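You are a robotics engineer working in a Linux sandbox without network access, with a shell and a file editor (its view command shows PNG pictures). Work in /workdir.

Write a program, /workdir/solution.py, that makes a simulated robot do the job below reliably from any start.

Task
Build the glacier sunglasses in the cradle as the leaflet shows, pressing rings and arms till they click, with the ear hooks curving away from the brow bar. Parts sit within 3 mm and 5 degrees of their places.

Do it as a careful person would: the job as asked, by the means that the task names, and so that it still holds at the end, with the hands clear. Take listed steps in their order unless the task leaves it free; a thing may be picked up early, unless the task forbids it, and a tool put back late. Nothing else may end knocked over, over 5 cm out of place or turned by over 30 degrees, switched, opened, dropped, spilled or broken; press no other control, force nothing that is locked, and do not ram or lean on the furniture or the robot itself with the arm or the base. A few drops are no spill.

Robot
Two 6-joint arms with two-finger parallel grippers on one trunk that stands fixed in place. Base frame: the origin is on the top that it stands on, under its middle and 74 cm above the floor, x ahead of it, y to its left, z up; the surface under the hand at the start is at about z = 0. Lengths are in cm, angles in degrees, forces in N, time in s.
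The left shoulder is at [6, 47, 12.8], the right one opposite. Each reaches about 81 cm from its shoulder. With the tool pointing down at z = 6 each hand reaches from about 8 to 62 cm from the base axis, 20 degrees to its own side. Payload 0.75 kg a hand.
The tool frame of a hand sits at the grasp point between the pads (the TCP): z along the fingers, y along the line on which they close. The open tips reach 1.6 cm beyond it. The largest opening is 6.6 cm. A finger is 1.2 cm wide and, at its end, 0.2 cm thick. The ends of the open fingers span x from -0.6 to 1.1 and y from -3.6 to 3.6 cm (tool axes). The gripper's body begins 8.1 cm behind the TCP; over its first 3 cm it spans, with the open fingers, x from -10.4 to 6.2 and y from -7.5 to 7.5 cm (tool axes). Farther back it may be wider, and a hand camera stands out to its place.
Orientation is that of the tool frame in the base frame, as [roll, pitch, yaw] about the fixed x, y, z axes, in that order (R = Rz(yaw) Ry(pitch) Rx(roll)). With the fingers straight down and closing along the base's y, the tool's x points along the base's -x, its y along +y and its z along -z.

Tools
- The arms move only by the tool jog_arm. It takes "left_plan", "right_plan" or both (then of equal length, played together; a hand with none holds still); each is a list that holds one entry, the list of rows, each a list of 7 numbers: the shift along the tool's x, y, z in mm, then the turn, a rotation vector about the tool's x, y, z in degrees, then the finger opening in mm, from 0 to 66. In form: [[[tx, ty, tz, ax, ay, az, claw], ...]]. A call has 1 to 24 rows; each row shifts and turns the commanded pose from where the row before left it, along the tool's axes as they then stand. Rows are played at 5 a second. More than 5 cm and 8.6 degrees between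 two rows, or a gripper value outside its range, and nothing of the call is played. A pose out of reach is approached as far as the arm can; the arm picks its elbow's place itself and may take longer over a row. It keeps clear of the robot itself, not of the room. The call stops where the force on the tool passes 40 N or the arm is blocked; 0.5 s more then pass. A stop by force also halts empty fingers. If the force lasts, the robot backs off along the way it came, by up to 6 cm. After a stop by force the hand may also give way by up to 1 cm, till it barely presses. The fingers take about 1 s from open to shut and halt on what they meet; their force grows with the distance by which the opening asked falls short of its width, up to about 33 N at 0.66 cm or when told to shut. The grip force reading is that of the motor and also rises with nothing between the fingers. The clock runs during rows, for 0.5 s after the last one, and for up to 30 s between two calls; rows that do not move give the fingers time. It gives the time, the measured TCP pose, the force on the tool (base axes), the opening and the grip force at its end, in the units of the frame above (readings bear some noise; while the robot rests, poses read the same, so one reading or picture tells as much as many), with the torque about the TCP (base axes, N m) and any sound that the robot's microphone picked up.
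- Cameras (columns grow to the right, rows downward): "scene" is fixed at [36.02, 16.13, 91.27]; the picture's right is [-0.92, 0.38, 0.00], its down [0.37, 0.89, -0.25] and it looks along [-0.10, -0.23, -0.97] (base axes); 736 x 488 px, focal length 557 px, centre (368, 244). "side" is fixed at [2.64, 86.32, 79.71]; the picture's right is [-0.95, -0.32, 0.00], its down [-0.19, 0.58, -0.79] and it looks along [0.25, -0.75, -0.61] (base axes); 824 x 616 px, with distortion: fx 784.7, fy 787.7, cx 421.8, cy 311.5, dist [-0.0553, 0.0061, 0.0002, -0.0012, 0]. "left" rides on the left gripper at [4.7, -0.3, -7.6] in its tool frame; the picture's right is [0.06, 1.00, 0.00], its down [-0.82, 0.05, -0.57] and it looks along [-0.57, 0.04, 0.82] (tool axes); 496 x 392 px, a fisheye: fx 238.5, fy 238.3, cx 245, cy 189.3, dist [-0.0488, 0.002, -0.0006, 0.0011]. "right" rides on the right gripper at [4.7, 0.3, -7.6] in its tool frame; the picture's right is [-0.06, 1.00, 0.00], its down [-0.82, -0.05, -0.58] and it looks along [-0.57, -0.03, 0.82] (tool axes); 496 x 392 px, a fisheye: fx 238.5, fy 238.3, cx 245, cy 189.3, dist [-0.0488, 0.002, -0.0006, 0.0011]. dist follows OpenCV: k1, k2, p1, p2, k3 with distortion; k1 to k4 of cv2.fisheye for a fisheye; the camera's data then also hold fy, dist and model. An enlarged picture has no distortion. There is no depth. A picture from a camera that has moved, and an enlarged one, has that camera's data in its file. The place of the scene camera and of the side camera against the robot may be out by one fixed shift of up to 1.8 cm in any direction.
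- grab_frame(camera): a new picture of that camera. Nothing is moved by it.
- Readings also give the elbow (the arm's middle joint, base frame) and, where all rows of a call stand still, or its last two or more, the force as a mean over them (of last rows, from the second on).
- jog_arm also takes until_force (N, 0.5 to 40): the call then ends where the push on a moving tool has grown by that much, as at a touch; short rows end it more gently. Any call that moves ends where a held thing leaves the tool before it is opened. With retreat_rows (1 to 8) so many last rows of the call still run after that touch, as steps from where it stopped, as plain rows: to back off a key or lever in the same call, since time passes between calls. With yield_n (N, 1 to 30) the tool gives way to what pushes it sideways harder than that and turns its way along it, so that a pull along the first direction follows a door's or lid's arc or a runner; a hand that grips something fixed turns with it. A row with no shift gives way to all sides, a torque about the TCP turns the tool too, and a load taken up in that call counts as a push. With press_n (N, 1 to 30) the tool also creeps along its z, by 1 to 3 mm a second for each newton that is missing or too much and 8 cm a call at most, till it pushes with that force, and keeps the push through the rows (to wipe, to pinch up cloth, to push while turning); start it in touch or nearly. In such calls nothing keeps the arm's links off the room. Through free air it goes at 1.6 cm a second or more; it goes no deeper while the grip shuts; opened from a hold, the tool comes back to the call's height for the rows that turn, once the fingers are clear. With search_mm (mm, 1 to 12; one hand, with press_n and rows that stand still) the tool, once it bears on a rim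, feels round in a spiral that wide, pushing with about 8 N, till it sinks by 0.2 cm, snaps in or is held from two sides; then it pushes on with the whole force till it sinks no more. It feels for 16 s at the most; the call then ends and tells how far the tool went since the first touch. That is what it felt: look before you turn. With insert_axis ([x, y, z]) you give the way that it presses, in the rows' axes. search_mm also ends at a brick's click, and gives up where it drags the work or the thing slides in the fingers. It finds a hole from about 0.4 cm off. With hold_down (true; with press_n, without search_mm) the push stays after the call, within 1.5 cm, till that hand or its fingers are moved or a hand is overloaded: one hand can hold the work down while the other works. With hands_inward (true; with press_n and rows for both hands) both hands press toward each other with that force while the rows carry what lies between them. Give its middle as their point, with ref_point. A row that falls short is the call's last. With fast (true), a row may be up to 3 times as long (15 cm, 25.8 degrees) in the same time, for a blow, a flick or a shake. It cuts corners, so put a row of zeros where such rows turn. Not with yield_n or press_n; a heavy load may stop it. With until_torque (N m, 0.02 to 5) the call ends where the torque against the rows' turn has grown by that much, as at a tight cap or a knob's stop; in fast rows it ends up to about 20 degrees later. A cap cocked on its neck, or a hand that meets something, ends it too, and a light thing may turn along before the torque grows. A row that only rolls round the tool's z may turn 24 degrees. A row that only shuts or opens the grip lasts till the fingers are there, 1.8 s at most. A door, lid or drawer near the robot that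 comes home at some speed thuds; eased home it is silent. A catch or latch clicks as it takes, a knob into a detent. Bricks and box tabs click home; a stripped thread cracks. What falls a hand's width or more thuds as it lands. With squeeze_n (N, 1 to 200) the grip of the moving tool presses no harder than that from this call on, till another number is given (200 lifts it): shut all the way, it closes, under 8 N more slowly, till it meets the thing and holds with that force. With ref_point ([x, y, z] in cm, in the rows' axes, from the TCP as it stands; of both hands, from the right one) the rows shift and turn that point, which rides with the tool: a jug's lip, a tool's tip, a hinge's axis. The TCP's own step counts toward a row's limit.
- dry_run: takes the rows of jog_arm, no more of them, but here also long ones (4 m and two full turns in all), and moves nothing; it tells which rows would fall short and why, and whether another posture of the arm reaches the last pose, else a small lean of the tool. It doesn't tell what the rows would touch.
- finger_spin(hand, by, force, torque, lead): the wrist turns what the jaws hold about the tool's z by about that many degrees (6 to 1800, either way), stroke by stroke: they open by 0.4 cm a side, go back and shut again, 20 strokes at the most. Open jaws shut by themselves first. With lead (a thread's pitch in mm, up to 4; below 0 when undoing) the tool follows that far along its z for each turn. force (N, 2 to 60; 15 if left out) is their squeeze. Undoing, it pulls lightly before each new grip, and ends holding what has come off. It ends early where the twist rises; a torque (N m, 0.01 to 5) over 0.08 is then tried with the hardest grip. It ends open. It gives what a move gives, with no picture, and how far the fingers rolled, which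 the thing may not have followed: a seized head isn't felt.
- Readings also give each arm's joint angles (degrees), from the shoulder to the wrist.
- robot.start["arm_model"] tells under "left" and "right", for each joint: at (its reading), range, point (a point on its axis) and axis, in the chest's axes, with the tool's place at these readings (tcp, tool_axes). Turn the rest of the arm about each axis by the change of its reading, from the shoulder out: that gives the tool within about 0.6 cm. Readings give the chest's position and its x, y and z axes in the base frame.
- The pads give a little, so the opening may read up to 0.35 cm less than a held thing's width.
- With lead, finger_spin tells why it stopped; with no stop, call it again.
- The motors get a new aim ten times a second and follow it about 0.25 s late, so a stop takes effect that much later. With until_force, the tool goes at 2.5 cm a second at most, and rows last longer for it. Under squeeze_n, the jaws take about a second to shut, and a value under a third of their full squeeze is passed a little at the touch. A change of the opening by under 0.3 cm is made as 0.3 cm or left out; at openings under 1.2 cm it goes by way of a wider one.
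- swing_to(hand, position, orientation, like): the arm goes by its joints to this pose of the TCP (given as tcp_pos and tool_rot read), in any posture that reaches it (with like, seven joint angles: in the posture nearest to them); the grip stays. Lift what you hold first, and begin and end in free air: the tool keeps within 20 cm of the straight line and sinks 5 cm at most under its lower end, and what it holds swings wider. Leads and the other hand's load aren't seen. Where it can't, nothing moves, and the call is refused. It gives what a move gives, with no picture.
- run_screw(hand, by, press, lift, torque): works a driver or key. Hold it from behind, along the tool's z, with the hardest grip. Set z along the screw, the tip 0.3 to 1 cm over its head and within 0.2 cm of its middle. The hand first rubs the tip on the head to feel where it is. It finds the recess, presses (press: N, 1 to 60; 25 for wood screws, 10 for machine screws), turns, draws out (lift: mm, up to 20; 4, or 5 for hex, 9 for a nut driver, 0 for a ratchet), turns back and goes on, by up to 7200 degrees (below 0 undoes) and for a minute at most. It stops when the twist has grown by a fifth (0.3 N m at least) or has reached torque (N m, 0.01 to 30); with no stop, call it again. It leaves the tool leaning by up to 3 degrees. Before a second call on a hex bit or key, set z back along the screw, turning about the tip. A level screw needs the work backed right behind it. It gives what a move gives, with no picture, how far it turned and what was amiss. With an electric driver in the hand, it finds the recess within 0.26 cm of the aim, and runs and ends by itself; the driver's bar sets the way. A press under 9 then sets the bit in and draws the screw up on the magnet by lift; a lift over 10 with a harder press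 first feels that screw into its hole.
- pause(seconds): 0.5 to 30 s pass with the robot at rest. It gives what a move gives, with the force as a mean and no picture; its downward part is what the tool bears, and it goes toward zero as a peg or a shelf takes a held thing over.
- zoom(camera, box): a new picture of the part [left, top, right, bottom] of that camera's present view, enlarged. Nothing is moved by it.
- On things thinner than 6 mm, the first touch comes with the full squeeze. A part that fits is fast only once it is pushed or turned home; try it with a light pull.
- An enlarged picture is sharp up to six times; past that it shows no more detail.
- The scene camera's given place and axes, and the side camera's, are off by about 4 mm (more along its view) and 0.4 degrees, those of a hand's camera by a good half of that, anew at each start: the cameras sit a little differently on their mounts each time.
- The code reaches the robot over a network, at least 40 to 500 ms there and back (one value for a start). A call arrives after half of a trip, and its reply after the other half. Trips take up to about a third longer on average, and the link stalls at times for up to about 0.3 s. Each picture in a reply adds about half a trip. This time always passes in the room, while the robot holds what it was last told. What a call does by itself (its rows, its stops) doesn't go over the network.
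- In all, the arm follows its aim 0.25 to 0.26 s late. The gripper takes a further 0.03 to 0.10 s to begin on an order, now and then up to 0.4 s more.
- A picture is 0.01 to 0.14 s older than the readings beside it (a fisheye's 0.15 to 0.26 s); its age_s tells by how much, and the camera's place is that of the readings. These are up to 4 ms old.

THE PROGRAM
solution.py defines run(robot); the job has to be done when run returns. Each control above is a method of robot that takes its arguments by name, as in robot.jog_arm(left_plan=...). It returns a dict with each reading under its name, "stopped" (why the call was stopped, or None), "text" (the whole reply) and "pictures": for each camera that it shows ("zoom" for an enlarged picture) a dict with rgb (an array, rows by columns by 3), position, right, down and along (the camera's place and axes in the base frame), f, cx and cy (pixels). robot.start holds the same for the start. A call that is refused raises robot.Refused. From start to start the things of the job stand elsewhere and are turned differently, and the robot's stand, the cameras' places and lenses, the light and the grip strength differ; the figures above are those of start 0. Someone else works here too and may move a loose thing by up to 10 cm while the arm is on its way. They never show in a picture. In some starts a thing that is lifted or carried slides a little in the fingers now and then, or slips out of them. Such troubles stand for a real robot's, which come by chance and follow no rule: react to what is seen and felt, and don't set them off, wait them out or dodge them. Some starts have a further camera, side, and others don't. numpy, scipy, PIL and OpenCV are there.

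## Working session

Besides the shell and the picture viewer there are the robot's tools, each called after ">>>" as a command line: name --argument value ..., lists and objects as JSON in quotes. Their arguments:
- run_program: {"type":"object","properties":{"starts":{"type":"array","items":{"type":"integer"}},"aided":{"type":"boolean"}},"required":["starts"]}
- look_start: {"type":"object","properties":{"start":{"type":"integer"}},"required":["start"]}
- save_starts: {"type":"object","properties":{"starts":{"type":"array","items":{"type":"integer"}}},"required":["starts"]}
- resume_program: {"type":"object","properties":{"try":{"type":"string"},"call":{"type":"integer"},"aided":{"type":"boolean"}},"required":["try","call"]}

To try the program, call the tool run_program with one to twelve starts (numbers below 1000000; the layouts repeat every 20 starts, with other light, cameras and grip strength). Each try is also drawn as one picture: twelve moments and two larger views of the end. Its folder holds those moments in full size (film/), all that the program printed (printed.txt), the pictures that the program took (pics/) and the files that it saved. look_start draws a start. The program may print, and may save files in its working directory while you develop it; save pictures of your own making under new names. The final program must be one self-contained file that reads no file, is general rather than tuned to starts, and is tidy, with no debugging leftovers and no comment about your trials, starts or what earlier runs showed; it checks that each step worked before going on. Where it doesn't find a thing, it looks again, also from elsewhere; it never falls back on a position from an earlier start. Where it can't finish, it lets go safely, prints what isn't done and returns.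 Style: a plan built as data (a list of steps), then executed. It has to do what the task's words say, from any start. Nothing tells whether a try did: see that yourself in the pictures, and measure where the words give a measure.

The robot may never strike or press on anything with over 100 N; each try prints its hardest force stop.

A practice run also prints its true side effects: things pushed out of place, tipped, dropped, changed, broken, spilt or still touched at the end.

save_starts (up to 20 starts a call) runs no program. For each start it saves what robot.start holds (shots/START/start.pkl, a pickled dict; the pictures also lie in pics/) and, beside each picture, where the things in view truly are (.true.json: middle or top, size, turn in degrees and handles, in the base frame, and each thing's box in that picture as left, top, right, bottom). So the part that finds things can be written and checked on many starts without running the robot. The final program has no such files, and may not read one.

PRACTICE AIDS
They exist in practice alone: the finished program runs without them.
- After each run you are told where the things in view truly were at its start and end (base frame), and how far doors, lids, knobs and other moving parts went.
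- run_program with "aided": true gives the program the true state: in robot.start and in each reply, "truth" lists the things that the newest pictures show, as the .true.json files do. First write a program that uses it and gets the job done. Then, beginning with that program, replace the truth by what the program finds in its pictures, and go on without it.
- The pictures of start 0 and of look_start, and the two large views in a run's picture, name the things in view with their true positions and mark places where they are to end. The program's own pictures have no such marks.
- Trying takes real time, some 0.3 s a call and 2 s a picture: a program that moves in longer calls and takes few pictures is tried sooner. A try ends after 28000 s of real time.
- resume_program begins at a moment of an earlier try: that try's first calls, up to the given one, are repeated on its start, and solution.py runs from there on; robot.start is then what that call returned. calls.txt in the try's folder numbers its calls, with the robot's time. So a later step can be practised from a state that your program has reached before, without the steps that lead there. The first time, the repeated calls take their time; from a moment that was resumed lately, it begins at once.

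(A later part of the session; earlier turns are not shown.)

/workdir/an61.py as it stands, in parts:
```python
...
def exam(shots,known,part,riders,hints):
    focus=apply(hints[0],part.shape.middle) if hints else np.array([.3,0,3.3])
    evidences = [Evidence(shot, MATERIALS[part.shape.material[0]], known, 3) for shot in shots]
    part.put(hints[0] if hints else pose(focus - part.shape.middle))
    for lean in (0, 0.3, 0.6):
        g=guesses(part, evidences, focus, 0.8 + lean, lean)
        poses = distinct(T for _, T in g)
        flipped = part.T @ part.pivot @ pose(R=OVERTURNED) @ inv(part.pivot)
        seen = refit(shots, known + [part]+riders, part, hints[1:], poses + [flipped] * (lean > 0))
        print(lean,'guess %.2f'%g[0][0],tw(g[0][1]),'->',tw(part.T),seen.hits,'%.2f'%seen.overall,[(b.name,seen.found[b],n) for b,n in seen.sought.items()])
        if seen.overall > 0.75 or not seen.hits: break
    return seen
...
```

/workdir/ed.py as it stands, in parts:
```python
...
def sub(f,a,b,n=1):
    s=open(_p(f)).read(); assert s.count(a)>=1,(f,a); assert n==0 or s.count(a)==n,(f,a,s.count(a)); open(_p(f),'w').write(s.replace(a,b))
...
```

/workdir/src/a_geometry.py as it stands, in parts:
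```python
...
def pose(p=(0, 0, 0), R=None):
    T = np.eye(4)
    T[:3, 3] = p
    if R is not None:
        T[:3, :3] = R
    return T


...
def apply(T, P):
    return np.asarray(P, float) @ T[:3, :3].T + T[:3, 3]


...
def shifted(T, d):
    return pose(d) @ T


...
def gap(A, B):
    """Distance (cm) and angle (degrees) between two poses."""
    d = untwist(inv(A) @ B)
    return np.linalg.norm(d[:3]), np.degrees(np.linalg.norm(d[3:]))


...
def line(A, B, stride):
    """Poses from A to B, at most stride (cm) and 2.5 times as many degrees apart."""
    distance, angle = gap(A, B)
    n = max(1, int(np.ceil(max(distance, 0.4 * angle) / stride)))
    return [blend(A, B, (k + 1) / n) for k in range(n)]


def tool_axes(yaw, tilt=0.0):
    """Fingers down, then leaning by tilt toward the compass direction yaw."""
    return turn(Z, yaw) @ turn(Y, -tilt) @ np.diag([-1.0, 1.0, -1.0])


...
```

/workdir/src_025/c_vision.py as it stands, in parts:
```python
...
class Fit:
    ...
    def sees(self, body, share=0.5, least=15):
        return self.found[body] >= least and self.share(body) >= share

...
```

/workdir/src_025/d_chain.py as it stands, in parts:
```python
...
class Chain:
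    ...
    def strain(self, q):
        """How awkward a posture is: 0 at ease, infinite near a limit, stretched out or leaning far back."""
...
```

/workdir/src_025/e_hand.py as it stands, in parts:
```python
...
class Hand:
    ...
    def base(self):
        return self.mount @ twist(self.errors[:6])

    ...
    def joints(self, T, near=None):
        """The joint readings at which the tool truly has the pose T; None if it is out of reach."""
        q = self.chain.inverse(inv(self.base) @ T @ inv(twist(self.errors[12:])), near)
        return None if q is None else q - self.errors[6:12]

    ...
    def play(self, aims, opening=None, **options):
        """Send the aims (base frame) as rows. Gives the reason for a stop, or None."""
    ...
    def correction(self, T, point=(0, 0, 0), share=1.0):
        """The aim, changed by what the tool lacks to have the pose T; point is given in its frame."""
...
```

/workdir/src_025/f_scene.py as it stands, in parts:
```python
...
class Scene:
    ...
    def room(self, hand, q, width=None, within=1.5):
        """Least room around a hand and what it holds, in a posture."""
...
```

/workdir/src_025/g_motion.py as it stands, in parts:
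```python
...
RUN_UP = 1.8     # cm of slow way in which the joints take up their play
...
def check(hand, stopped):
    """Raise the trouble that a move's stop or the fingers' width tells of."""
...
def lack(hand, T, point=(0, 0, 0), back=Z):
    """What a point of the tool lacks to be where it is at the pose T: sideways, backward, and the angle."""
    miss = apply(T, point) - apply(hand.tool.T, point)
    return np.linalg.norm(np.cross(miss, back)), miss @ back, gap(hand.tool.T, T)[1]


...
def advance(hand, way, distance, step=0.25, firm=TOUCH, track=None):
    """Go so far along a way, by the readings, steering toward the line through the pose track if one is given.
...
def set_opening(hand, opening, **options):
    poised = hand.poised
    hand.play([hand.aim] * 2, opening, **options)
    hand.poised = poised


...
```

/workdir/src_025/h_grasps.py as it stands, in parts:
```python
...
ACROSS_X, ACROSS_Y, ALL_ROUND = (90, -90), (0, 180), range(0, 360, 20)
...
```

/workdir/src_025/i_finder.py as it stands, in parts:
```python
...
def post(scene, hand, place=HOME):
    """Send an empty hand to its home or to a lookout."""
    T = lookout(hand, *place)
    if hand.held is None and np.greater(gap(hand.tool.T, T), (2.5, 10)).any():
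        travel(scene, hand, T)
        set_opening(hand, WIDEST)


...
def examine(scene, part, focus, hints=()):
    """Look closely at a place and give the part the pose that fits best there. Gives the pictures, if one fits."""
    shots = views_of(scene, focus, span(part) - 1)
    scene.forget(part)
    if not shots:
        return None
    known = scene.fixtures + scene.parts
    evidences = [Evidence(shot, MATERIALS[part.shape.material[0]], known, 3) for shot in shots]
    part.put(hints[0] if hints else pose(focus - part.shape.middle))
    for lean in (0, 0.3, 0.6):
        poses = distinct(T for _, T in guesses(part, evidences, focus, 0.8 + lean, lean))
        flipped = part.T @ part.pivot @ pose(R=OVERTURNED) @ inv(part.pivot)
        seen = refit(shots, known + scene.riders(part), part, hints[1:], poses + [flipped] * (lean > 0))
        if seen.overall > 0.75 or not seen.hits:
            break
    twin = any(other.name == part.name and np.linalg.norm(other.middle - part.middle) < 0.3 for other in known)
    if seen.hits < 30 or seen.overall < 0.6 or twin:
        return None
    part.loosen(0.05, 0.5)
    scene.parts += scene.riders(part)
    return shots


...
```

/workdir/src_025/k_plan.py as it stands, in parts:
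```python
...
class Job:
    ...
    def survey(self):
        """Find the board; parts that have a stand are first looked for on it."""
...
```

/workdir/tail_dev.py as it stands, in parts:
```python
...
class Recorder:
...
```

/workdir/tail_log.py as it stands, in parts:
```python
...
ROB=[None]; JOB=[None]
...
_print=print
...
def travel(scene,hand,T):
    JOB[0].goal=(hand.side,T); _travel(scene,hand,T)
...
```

View /tmp/m.png

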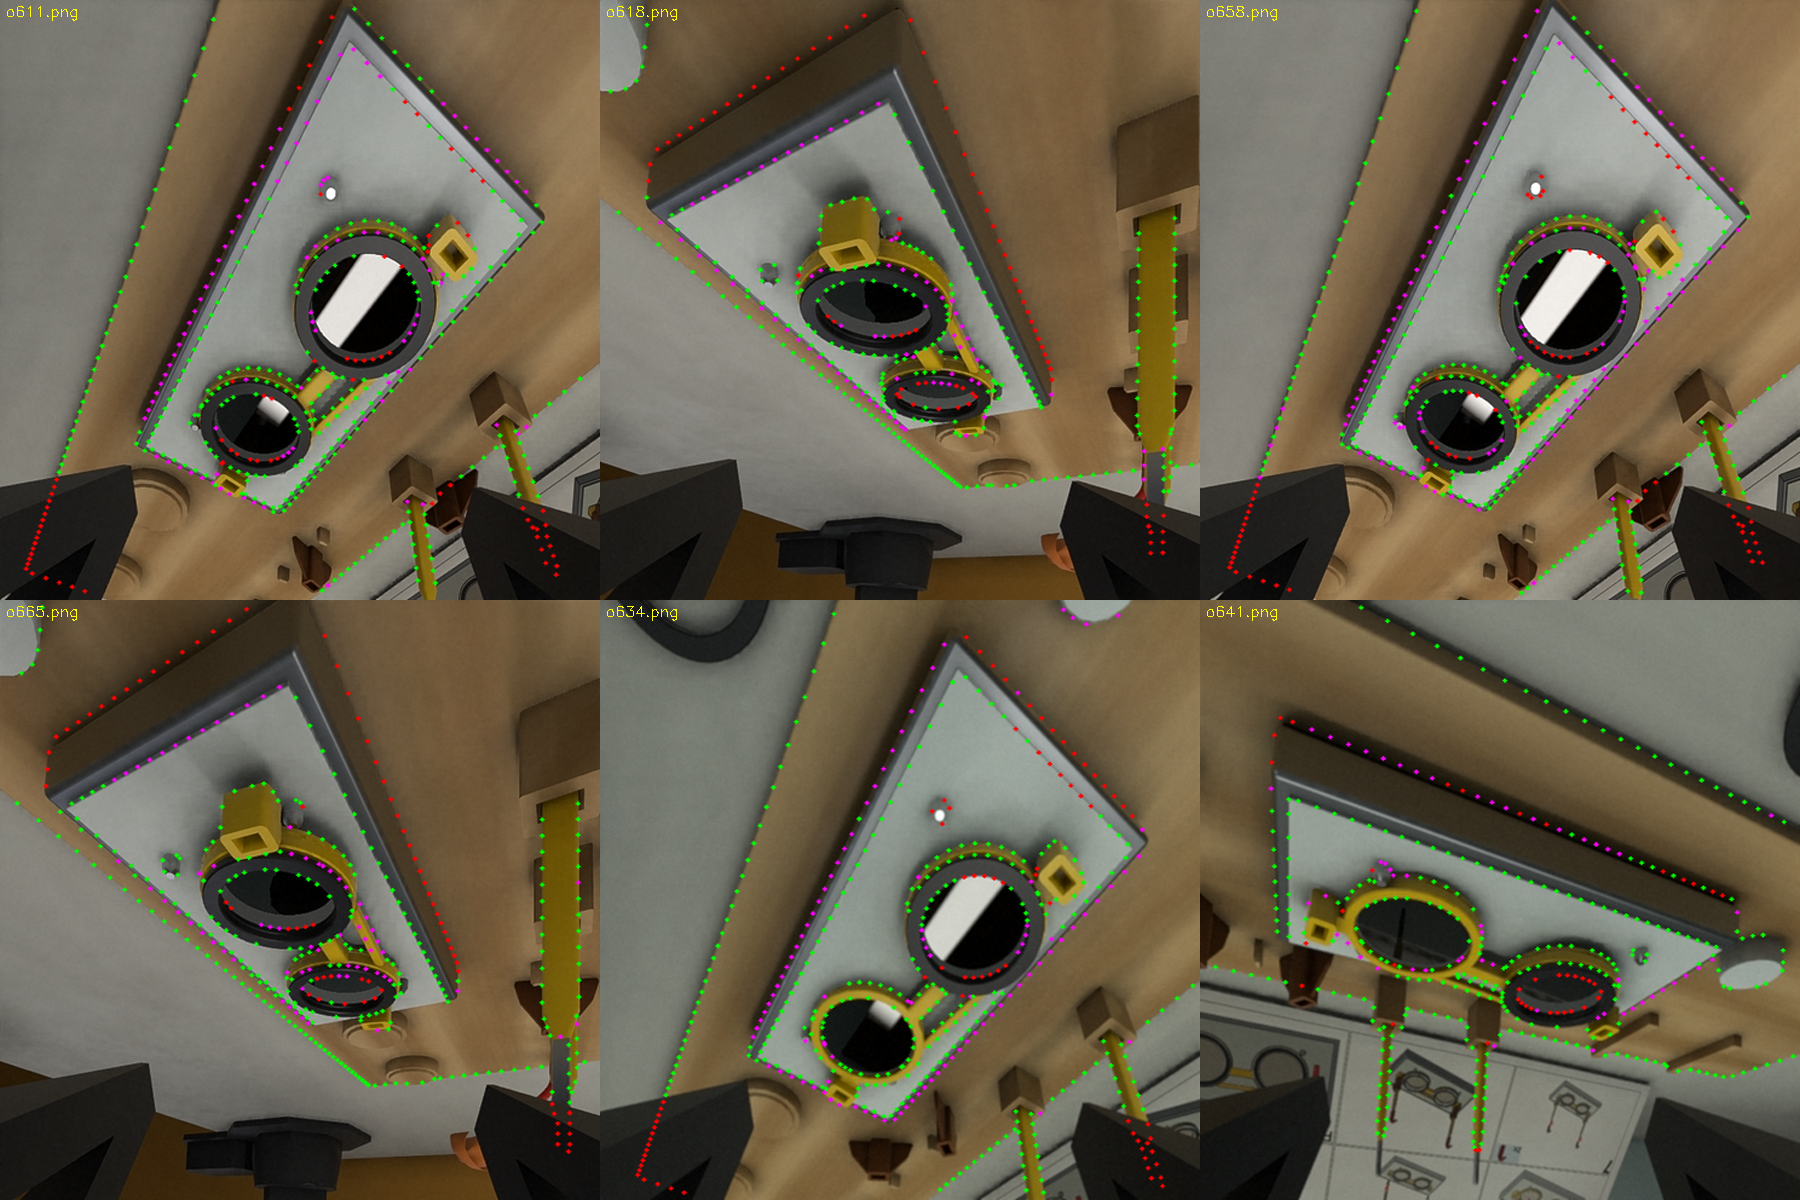

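```bash
cd /workdir && cat tail_dev.py tail_log.py cfg.py cfg_drop.py build.py ed.py; cat an58.py an59.py
```

```text
# ---- development harness (never part of the final program) ----
import pickle,os,io,time,traceback
np.set_printoptions(precision=2,suppress=True,linewidth=160)
class Recorder:
    def __init__(s,robot): s.r=robot; s.start=robot.start; s.Refused=robot.Refused; s.n=0; s.forces=[]; s.t=robot.start.get('t',0); s.f=open('replies.pkl','wb'); pickle.dump(robot.start,s.f)
    def __getattr__(s,name):
        def call(**kw):
            r=getattr(s.r,name)(**kw); s.n+=1; s.t=r.get('t',s.t); s.last=r; s.truth=r.get('truth',s.__dict__.get('truth'))
            if name=='jog_arm': s.forces.append({h:r[h+'_ft_force'][2] for h in('left','right')})
            slim=dict(r,pictures={k:{a:b for a,b in p.items() if a!='rgb'} for k,p in r.get('pictures',{}).items()})
            pickle.dump((name,kw,slim),s.f); s.f.flush(); return r
        return call
class Saver(pickle.Pickler):
    def persistent_id(s,o):
        if isinstance(o,Shape): return ('shape',[k for k,v in SHAPES.items() if v is o][0])
        if type(o).__name__ in('Recorder','Replay'): return ('robot',)
        if isinstance(o,type) and globals().get(o.__name__) is o and o.__name__ in MINE: return ('class',o.__name__)
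        if callable(o) and getattr(o,'__globals__',None) is globals(): return ('class',o.__name__)
MINE=('Body','Hand','Scene','Chain','Grasp','Step','Job','Seat','Shot','Meeting','Leg','Fit')
def dump_state(o,path):
    with open(path,'wb') as f: Saver(f).dump(o)
def load_state(path,robot):
    u=type('U',(pickle.Unpickler,),dict(persistent_load=lambda s,i:SHAPES[i[1]] if i[0]=='shape' else robot if i[0]=='robot' else globals()[i[1]]))
    return upgrade(u(open(path,'rb')).load())
def overlay(shot,F=None,k=1,bodies=None):
    im=np.ascontiguousarray(shot.rgb[:,:,::-1]).astype(np.uint8)
    im=cv2.resize(im,None,fx=k,fy=k,interpolation=cv2.INTER_CUBIC) if k!=1 else im
    pt=lambda a:(int(((a[0]+.5)*k-.5)*16),int(((a[1]+.5)*k-.5)*16))
    for b in F or []:
        if not b.matched: continue
        sm=outline_samples(shot,b,F,9)
        if not len(sm['P']): continue
        uv=shot.pixels(apply(b.T,sm['P'])); miss=np.nan_to_num(find_edges(shot,uv,sm['normal'],sm['weights'],np.full(len(uv),4.)),nan=1e3)
        for a,m in zip(uv,miss): cv2.circle(im,pt(a),20,(0,255,0) if abs(m)<1.5 else (255,0,255) if abs(m)<500 else (0,0,255),-1,cv2.LINE_AA,4)
    for b in bodies or []:
        V=inv(shot.camera.T)@b.T; e=b.shape.outline(inv(V)[:3,3])
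        for i,j,_ in e:
            Q=apply(V,np.linspace(b.shape.corners[i],b.shape.corners[j],8))
            if (Q[:,2]>.3).all(): cv2.polylines(im,[np.clip([pt(a) for a in shot.project(Q)],-1e6,1e6).astype(np.int32)],False,(255,255,0),1,cv2.LINE_AA,4)
    return im
def tw(T):
    d=untwist(T); return '[%.2f %.2f %.2f | %.1f %.1f %.1f]'%(*d[:3],*np.degrees(d[3:]))
LOG=[None]
def say(*a):
    if LOG[0] is None: LOG[0]=open('dev.txt','w')
    print(*a,file=LOG[0],flush=True)
_study=Scene.study
def study(self,shots):
    before=[h.tool.T for h,_ in shots]; t=time.process_time(); F=_study(self,shots); n=self.robot.n
    os.makedirs('fits',exist_ok=True)
    for k,(h,s) in enumerate(shots): cv2.imwrite(f'fits/{n:04d}_{k}.jpg',overlay(s,self.bodies()),[1,88])
    seen={id(h):(h,b) for (h,_),b in zip(shots,before)}
    say(f'  look@{n} t={self.robot.t:.0f} {time.process_time()-t:.1f}s',*[h.side[0]+tw(inv(b)@h.tool.T) for h,b in seen.values()],' '.join(f'{b.name[:2]}{F.found.get(b,0)}/{k}' for b,k in F.sought.items() if k>9))
    self.last=[(s.rgb.astype(np.uint8),s.f,s.centre,s.fisheye,s.camera.T) for _,s in shots]; return F
Scene.study=study

NAMES={'glacier frame':'frame','dark lens':'lens','lens ring':'ring','temple arm':'arm','side shield':'shield','ear hook':'hook'}
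def true_of(robot,part):
    tr=robot.__dict__.get('truth') or []; c=[t for t in tr if t['name']=='frame cradle']
    if c: robot.origin=np.array([*c[0]['centre'][:2],0]); robot.yaw=c[0]['yaw']+90
    o=robot.__dict__.get('origin'); L=[t for t in tr if NAMES.get(t['name'])==part.name]
    if o is None or not L: return ''
    R=turn(Z,-robot.yaw); t=min(L,key=lambda t:np.linalg.norm(R@(t['centre']-o)-part.middle))
    c=R@(t['centre']-o); f=lambda v:' '.join('%.1f'%x for x in v)
    return f"TRUE {f(c)} yaw {t['yaw']+90-robot.yaw:.0f} tilt {t.get('tilt')} ERR {f(part.middle-c)}"

def upgrade(job):
    sc=job.scene
    if not hasattr(sc,'cradle'):
        sc.cradle=Body('cradle',SHAPES['cradle'],freedom=np.array([1,1,0.02,0.02,0.02,1])); sc.cradle.loosen(.1,.5); sc.parts.insert(0,sc.cradle); job.parts['cradle']=sc.cradle; job.setbacks=Counter()
        f=job.parts.get('frame')
        if f and f.parent is sc.board: f.parent=sc.cradle
    sc.table=sc.fixtures[1]
    if len(sc.fixtures)<4:
        for h in sc.hands: h.stand=Body('stand',None,h.base)
        sc.fixtures+=[Body('mast',SHAPES['mast'],parent=h.stand,matched=False) for h in sc.hands]
    if not hasattr(sc,'ghosts'): sc.ghosts={}; sc.cradle.freedom=LEVEL
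    for p in sc.stock:
        if np.shape(p.freedom)==(6,) and np.allclose(p.freedom,LEVEL): p.freedom=LEVEL
    return job
# ---- logging + resume (dev only) ----
def _wrap(name,pre=None,post_=None,owner=None):
    G=globals(); f=getattr(owner,name) if owner else G[name]
    def g(*a,**k):
        if pre: say(f'{name}@{ROB[0].n}',pre(*a,**k))
        r=f(*a,**k)
        if post_: say(f' ={name}@{ROB[0].n}',post_(r,*a,**k))
        return r
    g.__name__=name
    setattr(owner,name,g) if owner else G.__setitem__(name,g)
ROB=[None]; JOB=[None]
def _g(g): return '%sw%.1f/%.0f'%('nip' if g.feel else '',g.width,angle_between(g.pose[:3,2],-Z))
def _off(part,seat): return tw(inv(seat.at())@part.T)
def _F(hand): return 'F%.0f w%.2f c%d'%(hand.push,hand.width,hand.clicks)
_wrap('first_leg',None,lambda r,s,goals,holder=None:'NONE' if r.hand is None else f'{s.part.name} {r.cost:.1f} {r.hand.side} {_g(r.grasp)} '+('goal' if r.end in goals else 'meet '+_g(r.end.grasp) if isinstance(r.end,Meeting) else 'halt '+tw(r.end.at())),Planner)
_wrap('grip',lambda sc,h,p,g:f'{p.name} {tw(p.T)}',lambda r,sc,h,p,g:f'{tw(inv(g.pose)@inv(p.local))} {_F(h)}')
_wrap('behold',None,lambda r,sc,hs,p,*a:f'{p.name} {tw(inv(PADS)@p.local@p.pivot if sc.holder(p) else p.local)} {true_of(sc.robot,p)}')
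_wrap('line_up',None,lambda r,sc,h,s:f'{len(r)} {_off(h.held,s)}')
_wrap('gauge',None,lambda r,sc,hs,p:f'{p.name} {tw(p.local)} {true_of(sc.robot,p)}')
_wrap('true_up',lambda sc,p,s:p.name)
_wrap('pull_out',lambda *a:'',lambda *a:'')
_wrap('calibrate',None,lambda r,sc,h:str(h.camera.local[:3,3]))
_wrap('press',None,lambda r,h,w,c:f'{r} {_F(h)} peak {ROB[0].peak(h):.0f}')
_wrap('advance',None,lambda r,h,w,d,*a,**k:f'{w[2]:.1f} {d:.2f} {r} {_F(h)}')
_wrap('examine',lambda sc,p,f,*a:f'{p.name} {f}',lambda r,sc,p,f,*a:f'{bool(r)} {tw(p.T)} {true_of(sc.robot,p)}')
_wrap('search',lambda sc,p,*a:f'{p.name} missed {p.missed}')
_wrap('let_go',lambda sc,h,*a:h.side+' '+_F(h))
_ease=ease
def ease(hand):
    _ease(hand)
    if hand.held: say(' =ease',tw(hand.held.T),_F(hand))
_wrap('set_aside',lambda sc,h,*a:h.side)
_wrap('pass_on',lambda sc,h,m:h.side)
_wrap('inspect',lambda s:'',lambda r,s:''.join(f'\nFINAL {k} {tw(p.local)} {true_of(ROB[0],p)}' for k,p in s.parts.items() if k!='cradle'),Job)
Recorder.peak=lambda s,h:max(f[h.side] for f in s.forces[-4:])
_refit=refit
def refit(shots,bodies,part,*a):
    T=part.T; t=time.process_time(); F=_refit(shots,bodies,part,*a)
    say('    refit',part.name,tw(inv(T)@part.T),f'{F.hits} {F.overall:.2f} {time.process_time()-t:.1f}s',true_of(ROB[0],part)); return F
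_print=print
def print(*a,**k):
    _print(*a,**k)
    if 'file' not in k:
        say('PRINT',ROB[0].n,*a); dump_state(JOB[0],f'trouble_{ROB[0].n}.pkl')
        if QUIT and any(q in str(a) for q in QUIT): raise SystemExit
_travel=travel
def travel(scene,hand,T):
    JOB[0].goal=(hand.side,T); _travel(scene,hand,T)
_do=Job.do
def do(self,step):
    r=ROB[0]; dump_state(self,f'state_{r.n}.pkl'); say(f'#### {step.name} @{r.n} t={r.t:.0f}')
    if step.name==STOP or r.t>TMAX: raise SystemExit
    HOOK(self,step); _do(self,step)
    say('DONE',step.name,tw(self.parts[step.name].local),true_of(r,self.parts[step.name]))
Job.do=do
_init=Job.__init__
def init(self,robot):
    JOB[0]=self
    if robot.t>1 and RESUME:
        self.__dict__.update(load_state('/workdir/runs/'+RESUME,robot).__dict__); robot.n=int(re.findall(r'\d+',RESUME)[-1])
    else: _init(self,robot)
    PLAN[:]=[s for s in PLAN if not any(k in s.name for k in SKIP)]
Job.__init__=init
_run=run
def run(robot):
    robot=ROB[0]=Recorder(robot)
    try: _run(robot)
    except SystemExit: pass
    except Exception: print(traceback.format_exc())
RESUME=None; SKIP=(); STOP=None; QUIT=(); TMAX=4200; HOOK=lambda job,step:None
TMAX=7000
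N_=int(re.findall(r'start(\d+)',os.getcwd())[-1]) if 'start' in os.getcwd() else 60
KIND_,WHEN_=[('ring','a'),('ring','b'),('ring','c'),('arm','a'),('arm','b'),('arm','c'),('hook','a'),('hook','b'),('hook','c'),('shield','b'),('shield','c'),('arm','c')][(N_-60)%12]
SKIP={'ring':('arm','shield','hook'),'arm':('ring','shield','hook'),'hook':('ring','shield'),'shield':('ring','hook')}[KIND_]
TMAX=3000
ARMED_=[False,False]; RND_=np.random.default_rng(N_); OFF_=set()
def HOOK(job,step):
    if step.name==('right ' if N_%2 else 'left ')+KIND_ and not ARMED_[1]: ARMED_[:]=True,True
def drop_(hand,when):
    if ARMED_[0] and when==WHEN_ and hand.held:
        ARMED_[0]=False; say('DROP',when,tw(hand.held.T))
        hand.play([hand.aim]*2,hand.width+1.0); hand.play([hand.aim]*2,0); check(hand,None)
_ex=extricate
def extricate(scene,hand): _ex(scene,hand); drop_(hand,'a')
_wa=watchers
def watchers(scene,hand,focus): drop_(hand,'b'); return _wa(scene,hand,focus)
_tr=travel
def travel(scene,hand,T):
    if ARMED_[0] and WHEN_=='c' and hand.held:
        qs=sum(find_way(scene,hand,hand.joints(T)),[]); qs=qs[:max(1,int(len(qs)*RND_.uniform(.35,.8)))]
        hand.play([shifted(hand.chain.forward(q),SAG*Z) for q in qs]); drop_(hand,'c')
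    _tr(scene,hand,T)
_carry=Job.carry
def carry(self,part,goals,enter):
    if part.name=='lens' and part not in OFF_ and next(iter(goals)).host.name=='frame':
        OFF_.add(part); d=turn(Z,RND_.uniform(0,360))@X*RND_.choice([.2,.25,.3,.4,.55]); say('OFFSET',d)
        goals={replace(s,local=shifted(s.local,d)):c for s,c in goals.items()}
    _carry(self,part,goals,enter)
Job.carry=carry
"""build.py [exp.py ...]  -> solution.py = src + dev tail"""
import sys,glob
parts=[open(f).read().rstrip('\n') for f in sorted(glob.glob('/workdir/src/[a-z]_*.py'))]
parts+=[open(f).read() for f in sys.argv[1:]]
open('/workdir/solution.py','w').write('\n\n\n'.join(parts).rstrip('\n')+'\n')
import glob
def _p(f): return glob.glob('src/'+f[0]+'_*.py')[0]
def sub(f,a,b,n=1):
    s=open(_p(f)).read(); assert s.count(a)>=1,(f,a); assert n==0 or s.count(a)==n,(f,a,s.count(a)); open(_p(f),'w').write(s.replace(a,b))
def between(f,a,b,new):
    s=open(_p(f)).read(); i=s.index(a); j=s.index(b,i) if b else len(s); open(_p(f),'w').write(s[:i]+new+s[j:])
from dev import *
import glob,os,sys,collections
# hover passes: tool position after each settle pass, relative to where line_up ended
rows=[]
for run in sorted(glob.glob('runs/02[13457]_start*')):
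    run=os.path.basename(run)
    try: R=replies(run); L=open(f'runs/{run}/dev.txt').read().split('\n')
    except Exception: continue
    step=None; first=None; lastb=None; side=None
    for l in L:
        m=re.match(r'#### (.*) @',l)
        if m: step=m[1]
        m=re.match(r' =first_leg@\d+ \w+ [\d.]+ (left|right) (\S+)',l)
        if m: side,g=m[1],m[2]
        m=re.match(r' =behold@(\d+)',l)
        if m: lastb=int(m[1])
        if l.startswith('    refit') and 'cradle' not in l: first=lastb
        m=re.match(r' =line_up@(\d+) 2 \[(\S+) (\S+) (\S+)',l)
        if m:
            n=int(m[1]); end=np.array(R[n-4][2][side+'_tcp_pos']) if side+'_tcp_pos' in R[n-4][2] else None
            P=[(k,np.array(R[k][2][side+'_tcp_pos'])-end,R[k][2][side+'_ft_force'][2]) for k in range(first+1,n) if R[k][0]=='jog_arm' and side+'_plan' in R[k][1]]
            rows.append((run,step,side,g,float(m[4]),P))
pickle.dump(rows,open('/tmp/hover.pkl','wb'))
mouth={'frame':.6,'lens':.7,'ring':.2,'arm':.78,'shield':10.72,'hook':1.88}
by=collections.defaultdict(list)
for run,step,side,g,z,P in rows:
    k=step.split()[-1]
    if not P: continue
    low=min(p[1][2] for p in P)+z-mouth[k]
    by[step].append((low,len(P),run,g,P))
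for s,v in by.items():
    lo=np.array([a[0] for a in v]); print(s,len(v),'passes mean %.1f max %d'%(np.mean([a[1] for a in v]),max(a[1] for a in v)),'lowest above mouth',np.sort(lo)[:6].round(2),'median %.2f'%np.median(lo))
for s in('right ring','left ring'):
    for low,n,run,g,P in sorted(by[s],key=lambda a:a[0])[:5]:
        print(s,run,g,' '.join('(%.2f %.2f %.2f F%.0f)'%(*p[1],p[2]) for p in P))
from dev import *
import glob,os,sys,collections
# all jog calls: commanded displacement profile (base z) and result
out=[]
for run in sorted(glob.glob('runs/02[45]_start*')):
    run=os.path.basename(run); R=replies(run)
    aim={s:read_pose(R[0],s) for s in('left','right')}; now={s:read_pose(R[0],s) for s in aim}
    for k,(name,kw,r) in enumerate(R[1:],1):
        if name=='jog_arm':
            s='left' if 'left_plan' in kw else 'right'; rows=np.array(kw[s+'_plan'][0]); T=now[s]; P=[np.zeros(3)]
            for row in rows:
                P.append(P[-1]+T[:3,:3]@row[:3]/10); T=T@pose(R=rot(np.radians(row[3:6])))
            out.append(dict(run=run,k=k,s=s,P=np.array(P),a=now[s][:3,3],b=np.array(r[s+'_tcp_pos']),F=r[s+'_ft_force'],t=r['t'],q=r[s+'_joint angles'],w=r[s+'_grip_width']))
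        if 'left_tcp_pos' in r: now={s:read_pose(r,s) for s in aim}
pickle.dump(out,open('/tmp/jogs.pkl','wb'))
def is_pass(j):
    z=j['P'][:,2]; return len(z)>15 and z.max()-z[-1]>1.6 and z.max()-z[-1]<1.9 and z.argmax()>0
prev=None; D=[]
for j in out:
    if prev and is_pass(j) and is_pass(prev) and prev['s']==j['s'] and j['k']==prev['k']+1:
        D.append([*j['P'][-1],*(j['b']-j['a'])])
    prev=j
D=np.array(D); print(len(D))
for i,n in enumerate('xyz'):
    g=np.polyfit(D[:,i],D[:,3+i],1); print(n,'gain %.2f'%g[0],'resid sd %.2f'%np.std(D[:,3+i]-np.polyval(g,D[:,i])),'cmd sd %.2f'%D[:,i].std(), 'move-cmd pct',np.percentile(D[:,3+i]-D[:,i],[0.5,5,25,50,75,95,99.5]).round(2))
for lo,hi in((-2,-.5),(-.5,-.3),(-.3,-.15),(-.15,0),(0,.15),(.15,.3),(.3,.5),(.5,2)):
    m=(D[:,2]>=lo)&(D[:,2]<hi); print(lo,hi,m.sum(),np.percentile(D[m,5]-D[m,2],[1,10,50,90,99]).round(2))
# small steps down after a pass
S=[]; prev=None; n=0
for j in out:
    z=j['P'][:,2]; step=len(z)<7 and -.35<z[-1]<-.05 and np.linalg.norm(j['P'][-1][:2])<.02
    if step and prev and prev['s']==j['s'] and (is_pass(prev) or n): n+=1; S.append([n,z[-1],*(j['b']-j['a']),j['F'][2],j['t']-prev['t']])
    else: n=0
    prev=j
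S=np.array(S)
for n in(1,2,3):
    m=(S[:,0]==n)&(S[:,5]<7); print('step',n,m.sum(),'dz-cmd',np.percentile(S[m,4]-S[m,1],[1,10,50,90,99]).round(2),'lat',np.percentile(np.hypot(S[m,2],S[m,3]),[50,90,99]).round(2),'cmd',S[m,1].mean().round(2))
```

```bash
cd /workdir && cat src/h_*.py; sed -n 110,222p src/a_*.py
```

```text
# ---------------------------------------------------------------------------
# Grasps, and routes by which a part gets to its place
# ---------------------------------------------------------------------------

BACK_OFF = 3.5    # cm from which a grasp is approached, and to which the hand withdraws
DETOUR = 4.0      # cost of setting a part down on its way, or of passing it to the other hand
LAY_DOWN = [(-12, 6), (-12, -6), (-14, 16), (-14, -16)]    # bare table in front of the board
MEET = np.array([-13.0, 0.0, 15.0])    # where the hands meet; higher up if they face each other


@dataclass(eq=False)
class Grasp:
    """The tool's pose in a part's frame, the part's width between the pads, and their squeeze (N)."""
    pose: np.ndarray
    width: float
    cost: float = 0.0
    squeeze: float = 15.0
    spare: float = 1.2    # cm by which the fingers open wider than the part
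    feel: bool = False    # the fingertips go down till they touch
    flat: bool = False    # the pads lie on flat faces, and so set the part square to them
    short: float = 0.0    # cm above a seat at which the part may be let go if the fingers get no farther
    leeway: float = 0.6   # cm by which the hand may sink in closing

    @property
    def freedom(self):
        return np.array([1, 0.1, 1, 0.08, 1, 0.08] if self.flat else [1, 0.5, 1, 1, 1, 1])

    @property
    def opening(self):
        return min(WIDEST, self.width + self.spare)

    @property
    def wide(self):
        return min(WIDEST, self.width + 2.4 * BERTH)


def pinches(at, width, bite, yaws, leans, cost=0.0, **how):
    """Grasps whose pads meet the point at, bite (cm) from their ends, closing across each yaw."""
    return [Grasp(pose(at, tool_axes(yaw, lean)) @ pose((-0.07, 0, bite - FINGERTIP)), width,
                  cost + (lean / 45) ** 2 + (lean < 0), **how) for yaw in yaws for lean in leans]


def nips(at, width, rest, yaws, leans=(0, 12, 24, 36, -12, -24), spare=1.2):
    """Grasps of a lying part by the very ends of the fingers, which reach down to the point at."""
    return [Grasp(pose(R=rest.T) @ pose(rest @ at + 0.53 * abs(np.sin(np.radians(lean))) * Z, tool_axes(yaw, lean))
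                  @ pose((-0.07, 0, -FINGERTIP)), width, 2.0 + (lean / 25) ** 2, 8.0, spare, True, leeway=1.0)
            for yaw in yaws for lean in leans]


def from_below(grasps):
    """The same grasps for a part that lies overturned; their points are given as it then lies."""
    return [replace(grasp, pose=pose(R=OVERTURNED) @ grasp.pose) for grasp in grasps]


def rim_pinches(z):
    """Grasps across either rim of the frame, at the height z."""
    return [grasp for s in BOTH for skew in (0, 15, -15, 35, 50)
            for grasp in pinches((0, s * RIM_Y, z), 5.5, 0.33, (s * skew + 90, s * skew - 90), (0, 12, 24, -12),
                                 abs(skew) / 15, squeeze=25.0)]


ACROSS_X, ACROSS_Y, ALL_ROUND = (90, -90), (0, 180), range(0, 360, 20)
LEANS = (0, 15, 28, 40, 52, -20, -40)
SIDES = {1: FLAT, -1: FLAT.T}
ARM_NIPS = [(0.4, 0.6), *[(z, 0.89) for z in (1.8, 3.2, 4.6, 6.0, 7.2, 8.2)], (10.4, 0.4)]
HOOK_NIPS = [(-1.1, 3.88, 0.53, 30), (-1.63, 4.1, 0.49, 15), (-0.29, 3.08, 0.59, 60), (0, 0.7, 0.86, 90)]
GRASPS = {
    'frame': rim_pinches(0.35) + from_below(rim_pinches(-0.2)),
    'lens': (pinches((0, 0, 0.1), 4.5, 0.25, ALL_ROUND, (0, 12, 24), leeway=0.33)
             + nips((0, 0, 0), 4.5, UPRIGHT, ALL_ROUND, (0,))),
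    'ring': (pinches((0, 0, 0.42), 5.28, 0.27, ALL_ROUND, (0, 12, 24), leeway=0.33)
             + nips((0, 0, 0.33), 4.56, OVERTURNED, ALL_ROUND, (0,))),
    'arm': (pinches((0, 0, 4.2), 0.39, 0.8, ACROSS_Y, LEANS, squeeze=33.0, spare=1.4, flat=True)
            + pinches((0, 0, 4.2), 0.89, 0.8, ACROSS_X, LEANS, 1.5, squeeze=33.0, flat=True)
            + [g for z in (1.8, 6.6) for g in pinches((0, 0, z), 0.39, 0.5, ACROSS_Y, (75, 95, 115), flat=True)]
            + [g for s in BOTH for z, width in ARM_NIPS
               for g in nips((0, -0.19 * s, z), width, SIDES[s], ACROSS_X, spare=0.7)]),
    'shield': (pinches((0, 0, 2.3), 0.9, 0.6, ACROSS_Y, LEANS, flat=True)
               + pinches((0, 0, 2.55), 0.9, 0.35, ACROSS_Y, (*LEANS, 8, -8), 1.2, spare=0.55, flat=True)
               + pinches((0, 0, 2.8), 0.9, 0.2, ACROSS_Y, (*LEANS, 8, -8), 3.5, spare=0.55, flat=True)
               + [g for s in BOTH for g in nips((0, 0.11 * s, 0.7), 1.39, SIDES[s], ACROSS_X)]),
    'hook': (pinches((0, 0, 1.4), 0.65, 0.6, ACROSS_Y, LEANS, flat=True)
             + pinches((0, 0, 1.3), 0.86, 0.5, ACROSS_X, (40, 52, -40), 0.8)
             + [g for s in BOTH for x, z, width, yaw in HOOK_NIPS
                for g in nips((x, -0.3 * s, z), width, SIDES[s], (yaw * s, 180 + yaw * s), spare=0.7)]),
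}
# Hard grips for pulling apart the frame and a lens that is wedged in it.
LENS_TUGS = pinches((0, 0, 0.1), 4.5, 0.6, range(0, 360, 10), (0, 12, 24, 36), squeeze=33.0)
SOCKET_HOLDS = {s: pinches((SOCKET_X, s * SOCKET_Y, 1), 1.0, 0.3, ACROSS_Y, (0, 10, -10), squeeze=33.0) for s in BOTH}
# For each part: the turns about its upright axis that leave it as it was, how much an error
# in that turn weighs against a tilt, and how far (cm) it is lifted straight up when taken.
SAME = {'frame': (0,), 'lens': ALL_ROUND, 'ring': ALL_ROUND, 'arm': (0, 180), 'shield': (0, 180), 'hook': (0,)}
YAW_WEIGHT = {'frame': 1, 'lens': 0, 'ring': 0, 'arm': 1, 'shield': 1, 'hook': 2}
LIFT = {'frame': 1.5, 'lens': 1.0, 'ring': 1.0, 'arm': 3.3, 'shield': 2.0, 'hook': 1.8}


@dataclass(eq=False)
class Seat:
    """A place for a part in a host's frame, which it enters from mouth (cm) above."""
    host: Body
    local: np.ndarray
    mouth: float = 0.0
    drop: float = 0.0     # cm above it at which the part is let go

    def at(self, height=0.0):
        return self.host.T @ shifted(self.local, height * Z)

    @property
    def up(self):
        return self.host.T[:3, 2]


@dataclass(eq=False)
class Meeting:
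    """A pose in the air at which the other hand takes a part over, and its grasp."""
    pose: np.ndarray
    grasp: Grasp


@dataclass
class Leg:
    """One carry: the hand takes the part with the grasp and brings it to a Seat or a Meeting."""
    cost: float = np.inf
    hand: Hand = None
    grasp: Grasp = None
    end: object = None


def backed(T, distance=BACK_OFF):
    return T @ pose((0, 0, -distance))


def jaws(T, width):
    pieces = {'finger+': width / 2, 'finger-': -width / 2, 'palm': 0}
    return [(SHAPES[name], T @ pose((0, y, 0))) for name, y in pieces.items()]


def apart(one, other):
    """Least room between two hands, each given by its jaws."""
    return min(separation(a, A, b, B, 2.0) - SLACK.get(a, 0) - SLACK.get(b, 0) for a, A in one for b, B in other)


class Planner:
    """Finds the hands, grasps and halts by which one part can be taken to a seat."""

    def __init__(self, scene, part, failed=(), foreseen=()):
        self.scene, self.part, self.known = scene, part, {}
        self.holds = [(hand, grasp) for hand in scene.hands for grasp in GRASPS[part.name]]
        self.failed = failed        # grasps that have not worked
        self.foreseen = foreseen    # where the parts of some kind will stand, in place of where they stand now
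        self.ignored = [part] + [other for other in scene.parts if any(other.name == body.name for body in foreseen)]

    def cost(self, hand, grasp, P, rise):
        """Cost of the grasp with the part at P, where it has to move up or down by rise (cm)."""
        T = P @ grasp.pose
        key = hand.side, rise, grasp.width, (T.round(2) + 0.0).tobytes()
            self.known[key] = self.judge(hand, grasp, T, rise) if T[2, 2] < -0.45 else np.inf

    def judge(self, hand, grasp, T, rise):
        postures = [hand.joints(shifted(T, 0.25 * grasp.feel * Z))]
        for other in (backed(T), shifted(T, rise * Z)):
            if np.isinf(hand.chain.strain(postures[-1])):
                return np.inf
            postures.append(hand.joints(other, postures[0]))
        cost = max(map(hand.chain.strain, postures))
        closest = 0.08 if grasp.feel else -0.03
        for q, least, width in zip(postures, (closest, 0.3, 0.0), (grasp.opening, grasp.wide, grasp.opening)):
            if np.isinf(cost):
                break
            room = self.scene.clearance(hand.outline_at(q, width), self.ignored, 0.8, self.foreseen)
            cost += np.inf if room < least else 0.8 - room
        return cost

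    def takes(self, P, holds=None):
        """What it costs to take the part from P, for each of the holds that can."""
        lift = LIFT[self.part.name]
        costs = {(hand, grasp): grasp.cost + 1.5 * self.failed.count(grasp) + self.cost(hand, grasp, P, lift)
                 for hand, grasp in (self.holds if holds is None else holds)}
        return {hold: cost for hold, cost in costs.items() if np.isfinite(cost)}

    def best(self, P, takes, ahead):
        """The cheapest leg from P to one of the seats in ahead, which tells what each costs from there on."""
        best = Leg()
        for (hand, grasp), first in sorted(takes.items(), key=lambda take: take[1]):
            for seat, rest in ahead.items():
                cost = first + rest + gap(P, seat.at())[1] / 180
                if cost < best.cost:
                    cost += self.cost(hand, grasp, seat.at(seat.drop + grasp.short), seat.mouth + 3.3)
                    best = Leg(cost, hand, grasp, seat) if cost < best.cost else best
        return best

    def halts(self):
        """Free seats at which the part can be left for a while."""
        part, board = self.part, self.scene.board
        others = [other.T[:3, 3] for other in self.scene.parts if other is not part]
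        seats = [Seat(board, pose(at, turn(Z, yaw)), mouth)
                 for (at, mouth), yaw in itertools.product(STANDS.get(part.name, ()), SAME[part.name])
                 if part.name != 'ring' and all(np.linalg.norm(other - at) > 3 for other in others)]
        rests = {'arm': [*SIDES.values()], 'hook': [*SIDES.values()], 'shield': [UPRIGHT, *SIDES.values()]}
        for rest, yaw, spot in itertools.product(rests.get(part.name, [UPRIGHT]), range(0, 360, 30), LAY_DOWN[:2]):
            R = turn(Z, yaw) @ rest
            T = pose(np.r_[spot - (R @ part.shape.middle)[:2], -(part.shape.corners @ R[2]).min()], R)
            if self.scene.vacant(part, T):
                seats.append(Seat(board, T))
        return seats

    def meeting(self, hand, giving, taking):
        """Cost and pose of passing the part on from the hand's grasp to its partner's."""
        A, B = giving.pose, taking.pose
        angle = angle_between(A[:3, 2], B[:3, 2])
        if angle < 70:
            return np.inf, None
        room = min(apart(jaws(A, giving.opening), jaws(B, taking.opening)),
                   apart(jaws(A, giving.width), jaws(backed(B), taking.wide)))
        if room < 0.2 or apart(jaws(A, giving.width), jaws(B, taking.width)) < 0.1:
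            return np.inf, None
        across = unit(B[:3, 2] - A[:3, 2]) * (1 if hand.side == 'left' else -1)
        down = unit(A[:3, 2] + B[:3, 2] + 1e-3 * A[:3, 0])
        best, at = (np.inf, None), MEET + np.interp(angle, (140, 160), (0, 12)) * Z
        for lean in (0, 20, 40, 60):
            P = pose(at, turn(Y, -lean) @ nearest_rotation(np.array([np.cross(down, across), across, -down])))
            cost = 1.5 * max(0.0, 0.7 - room)
            for each, T in ((hand, P @ A), (hand.partner, P @ B), (hand.partner, P @ backed(B))):
                q = each.joints(T)
                cost += each.chain.strain(q)
                if cost < best[0] and self.scene.clearance(each.outline_at(q, WIDEST), [self.part]) < BERTH:
                    cost = np.inf
            best = (cost, P) if cost < best[0] else best
        return best

    def pass_on(self, takes, ahead, limit):
        """The cheapest leg that ends with the part in the other hand, if it costs less than limit."""
        best = Leg(limit)
        for partner, taking in self.holds:
            rest = self.best(self.part.T, {(partner, taking): taking.cost + DETOUR}, ahead).cost
            for (hand, giving), first in sorted(takes.items(), key=lambda take: take[1]):
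                if hand is not partner and first + rest < best.cost:
                    cost, P = self.meeting(hand, giving, taking)
                    if first + rest + cost < best.cost:
                        best = Leg(first + rest + cost, hand, giving, Meeting(P, taking))
        return best

    def first_leg(self, goals, holder=None):
        """The first leg of the cheapest route to one of the goals (seats, each with a cost)."""
        if holder is None:
            takes = self.takes(self.part.T)
        else:
            takes = {(holder, Grasp(inv(self.part.local), holder.held_width, short=0.35)): 0.0}
        best = self.best(self.part.T, takes, goals)
        if best.cost > DETOUR + 1.5 + min(takes.values(), default=np.inf):
            ahead = dict(goals)
            useful = [hold for hold in self.holds if self.best(self.part.T, {hold: 0.0}, goals).hand]
            for seat in self.halts():
                ahead[seat] = DETOUR + self.best(seat.at(), self.takes(seat.at(), useful), goals).cost
            best = self.best(self.part.T, takes, ahead)
            passing = self.pass_on(takes, ahead, best.cost)
            best = passing if passing.hand else best
            if best.hand is None and holder is None:
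                best = self.best(self.part.T, takes, dict.fromkeys(ahead, 0.0))
        return best


def line(A, B, stride):
    """Poses from A to B, at most stride (cm) and 2.5 times as many degrees apart."""
    distance, angle = gap(A, B)
    n = max(1, int(np.ceil(max(distance, 0.4 * angle) / stride)))
    return [blend(A, B, (k + 1) / n) for k in range(n)]


def tool_axes(yaw, tilt=0.0):
    """Fingers down, then leaning by tilt toward the compass direction yaw."""
    return turn(Z, yaw) @ turn(Y, -tilt) @ np.diag([-1.0, 1.0, -1.0])


# ---------------------------------------------------------------------------
# Shapes: unions of convex pieces
# ---------------------------------------------------------------------------

class Shape:
    """A rigid shape made of convex pieces, each given as (corner points, material)."""

    def __init__(self, pieces, grain=0.2):
        self.corners = np.vstack([v for v, _ in pieces])
        self.material = np.array([MATERIALS.index(m) for _, m in pieces])
        self.low = np.array([v.min(0) for v, _ in pieces])
        self.high = np.array([v.max(0) for v, _ in pieces])
        self.centre = (self.low + self.high) / 2
        self.radius = np.array([np.linalg.norm(v - c, axis=1).max()
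                                for (v, _), c in zip(pieces, self.centre)])
        planes, edges, normals, first = [], [], [], 0
        for k, (v, _) in enumerate(pieces):
            hull = ConvexHull(v)
            eq = hull.equations
            planes.append(eq[np.unique(eq.round(5) + 0.0, axis=0, return_index=True)[1]])
            for i, (face, neighbours) in enumerate(zip(hull.simplices, hull.neighbors)):
                for n, j in enumerate(neighbours):
                    if j > i and eq[i, :3] @ eq[j, :3] < 0.99995:
                        edges.append([*(np.delete(face, n) + first), k])
                        normals.append([eq[i, :3], eq[j, :3]])
            first += len(v)
        most = max(map(len, planes))
        self.planes = np.array([np.resize(p, (most, 4)) for p in planes])
        self.edges, self.normals = np.array(edges), np.array(normals)
        self.middle = (self.corners.min(0) + self.corners.max(0)) / 2
        self.half = np.ptp(self.corners, axis=0) / 2
        lines = [np.linspace(a, b, 2 + int(np.linalg.norm(b - a) / grain))
                 for a, b in self.corners[self.edges[:, :2]]]
        points = np.vstack([self.corners] + lines)
        self.points = points[np.unique((points / grain).round(), axis=0, return_index=True)[1]]

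    def cast(self, eye, rays):
        """Distance to the first hit of each ray, and the piece that is hit."""
        to = self.centre - eye
        along = rays @ to.T
        near = (to ** 2).sum(1) - along ** 2 < self.radius ** 2
        ray, piece = np.nonzero(near & (along > -self.radius))
        planes = self.planes[piece]
        slope = np.einsum('nkj,nj->nk', planes[..., :3], rays[ray])
        slope[np.abs(slope) < 1e-12] = 1e-12
        t = -(planes[..., :3] @ eye + planes[..., 3]) / slope
        enter = np.where(slope < 0, t, -np.inf).max(1, initial=-np.inf)
        hit = (enter < np.where(slope > 0, t, np.inf).min(1, initial=np.inf)) & (enter > 0)
        order = np.flatnonzero(hit)[np.argsort(-enter[hit])]
        depth, which = np.full(len(rays), np.inf), np.zeros(len(rays), int)
        depth[ray[order]], which[ray[order]] = enter[order], piece[order]
        return depth, which

    def distance(self, P, within=3.0):
        """Rough distance of each point from the shape, negative inside, at most within."""
        out = np.full(len(P), float(within))
        near = np.flatnonzero((np.abs(P - self.middle) < self.half + within).all(1))
        if len(near):
            outside = (np.maximum(P[near, None] - self.high, self.low - P[near, None])).max(2)
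            point, piece = np.nonzero(outside < within)
            planes = self.planes[piece]
            d = np.einsum('nkj,nj->nk', planes[..., :3], P[near[point]]) + planes[..., 3]
            np.minimum.at(out, near[point], np.maximum(d.max(1), outside[point, piece]))
        return out

    def outline(self, eye):
        """Edges that part a face turned toward the eye from one turned away."""
        facing = np.einsum('nkj,nj->nk', self.normals, eye - self.corners[self.edges[:, 0]]) > 0
        return self.edges[facing[:, 0] != facing[:, 1]]


def section(z, wide_x, wide_y, corner=0.0, at=(0, 0)):
    """A level rectangle, with rounded corners if a corner radius is given."""
    arc = [(0, 0)] if corner == 0 else [(0, 1), (0.293, 0.293), (1, 0)]
    return np.array([(at[0] + sx * (wide_x / 2 - a * corner), at[1] + sy * (wide_y / 2 - b * corner), z)
                     for sx in (-1, 1) for sy in (-1, 1) for a, b in arc])


def box(z0, z1, wide_x, wide_y, corner=0.0, at=(0, 0)):
    return np.vstack([section(z, wide_x, wide_y, corner, at) for z in (z0, z1)])


def circle(z, radius, at=(0, 0), n=40):
    a = np.arange(n) * 2 * np.pi / n
    radius *= 1 + (np.pi / n) ** 2 / 3
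    return np.c_[at[0] + radius * np.cos(a), at[1] + radius * np.sin(a), np.full(n, z)]


def disc(z0, z1, radius, at=(0, 0), n=40):
    return np.vstack([circle(z, radius, at, n) for z in (z0, z1)])


def tube(z0, z1, inner, outer, at=(0, 0), n=36):
    rims = np.array([circle(z, r, at, n) for z in (z0, z1) for r in (inner, outer)])
    return [np.vstack([rims[:, i - 1], rims[:, i]]) for i in range(n)]


def of(material, *pieces):
    return [(np.asarray(p, float), material) for p in pieces]
```

```bash
cd /workdir && python - <<'EOF'
from ed import *
sub('i',"if seen.overall > 0.75 or not seen.hits:","if seen.share(part) > 0.75 or not seen.hits:")
sub('i',"if seen.hits < 30 or seen.overall < 0.6 or twin:","if not seen.sees(part, 0.6, 30) or twin:")
EOF
cat > exp_settle.py <<'EOF'
def settle_v(hand,T,within,height,point,short,step,rec,tries=7):
    back=Z
    for attempt in range(tries):
        aside, ahead, angle = lack(hand, T, point, back)
        if hand.poised and aside < within and abs(ahead) < height and angle < 1.0: return True
        share = 1.0 if attempt < 2 else max(0.45, 1.5 / attempt) if aside < 0.15 else 0.9
        aim = hand.correction(T, point, share)
        near, top = (shifted(aim, d * hand.base[:3, :3].T @ back) for d in (short, RUN_UP + (short if step<0 else 0)))
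        way_out, way_in = line(hand.aim, top, 0.45), line(top, near, 0.13)
        for aims in [way_out + way_in] if len(way_out + way_in) <= 24 else [way_out, way_in]:
            check(hand, hand.play(aims))
        m=lambda:apply(hand.tool.T,point)-apply(T,point)
        a=m(); n=hand.robot.n
        if short: advance(hand,-back,-lack(hand,T,point,back)[1],abs(step))
        rec.append((a,m(),hand.robot.n-n,gap(hand.tool.T,T)[1]))
        hand.poised = True
    aside, ahead, _ = lack(hand, T, point, back)
    return aside < within and abs(ahead) < height
def run(robot):
    robot=ROB[0]=Recorder(robot); job=Job(robot); sc=job.scene
    rs=np.random.default_rng(int(re.findall(r'start(\d+)',os.getcwd())[-1]))
    job.survey(); out=[]
    V=[(0,0),(.4,.25),(.4,-.25),(.45,.5)]
    while robot.t<1700:
        hand=sc.hands[rs.integers(2)]; s=rs.choice([1,-1]); kind=rs.choice(['low','high'])
        at=(0,s*3.6,8) if kind=='low' else (.8,s*7,17)
        c=[(hand.chain.strain(hand.joints(pose(at,tool_axes(y,l))))+(l/45)**2,y,l) for y in (ALL_ROUND if kind=='low' else ACROSS_Y) for l in ((0,12,24) if kind=='low' else (0,15,28,40))]
        cost,y,l=min(c)
        if cost>1.5: continue
        T=pose(at,tool_axes(y,l)); point=np.array([0,0,1.4 if kind=='low' else 2.5])
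        if sc.room(hand,hand.joints(T))<1.0: continue
        try:
            post(sc,hand.partner); set_opening(hand,2.0)
            for k in rs.permutation(len(V)):
                travel(sc,hand,shifted(T,(-3,rs.uniform(-3,3),5))); travel(sc,hand,shifted(T,2.15*Z)); t=robot.t
                r0=[];r1=[]
                settle_v(hand,shifted(T,1.15*Z),.2,.4,point,*V[k],r0)
                ok=settle_v(hand,T,.04,.15,point,*V[k],r1); t=robot.t-t
                advance(hand,-Z,.35); a=apply(hand.tool.T,point)-apply(T,point)
                advance(hand,-Z,.3); b=apply(hand.tool.T,point)-apply(T,point)
                out.append(dict(k=k,kind=kind,side=hand.side,s=s,l=l,ok=ok,t=t,r0=r0,r1=r1,a=a,b=b)); pickle.dump(out,open('exp.pkl','wb'))
        except Trouble as e: _print(e)
    for hand in sc.hands: post(sc,hand)
EOF
python build.py tail_dev.py tail_log.py cfg.py exp_settle.py && python -c "import solution"
```

```text
(no output)
```

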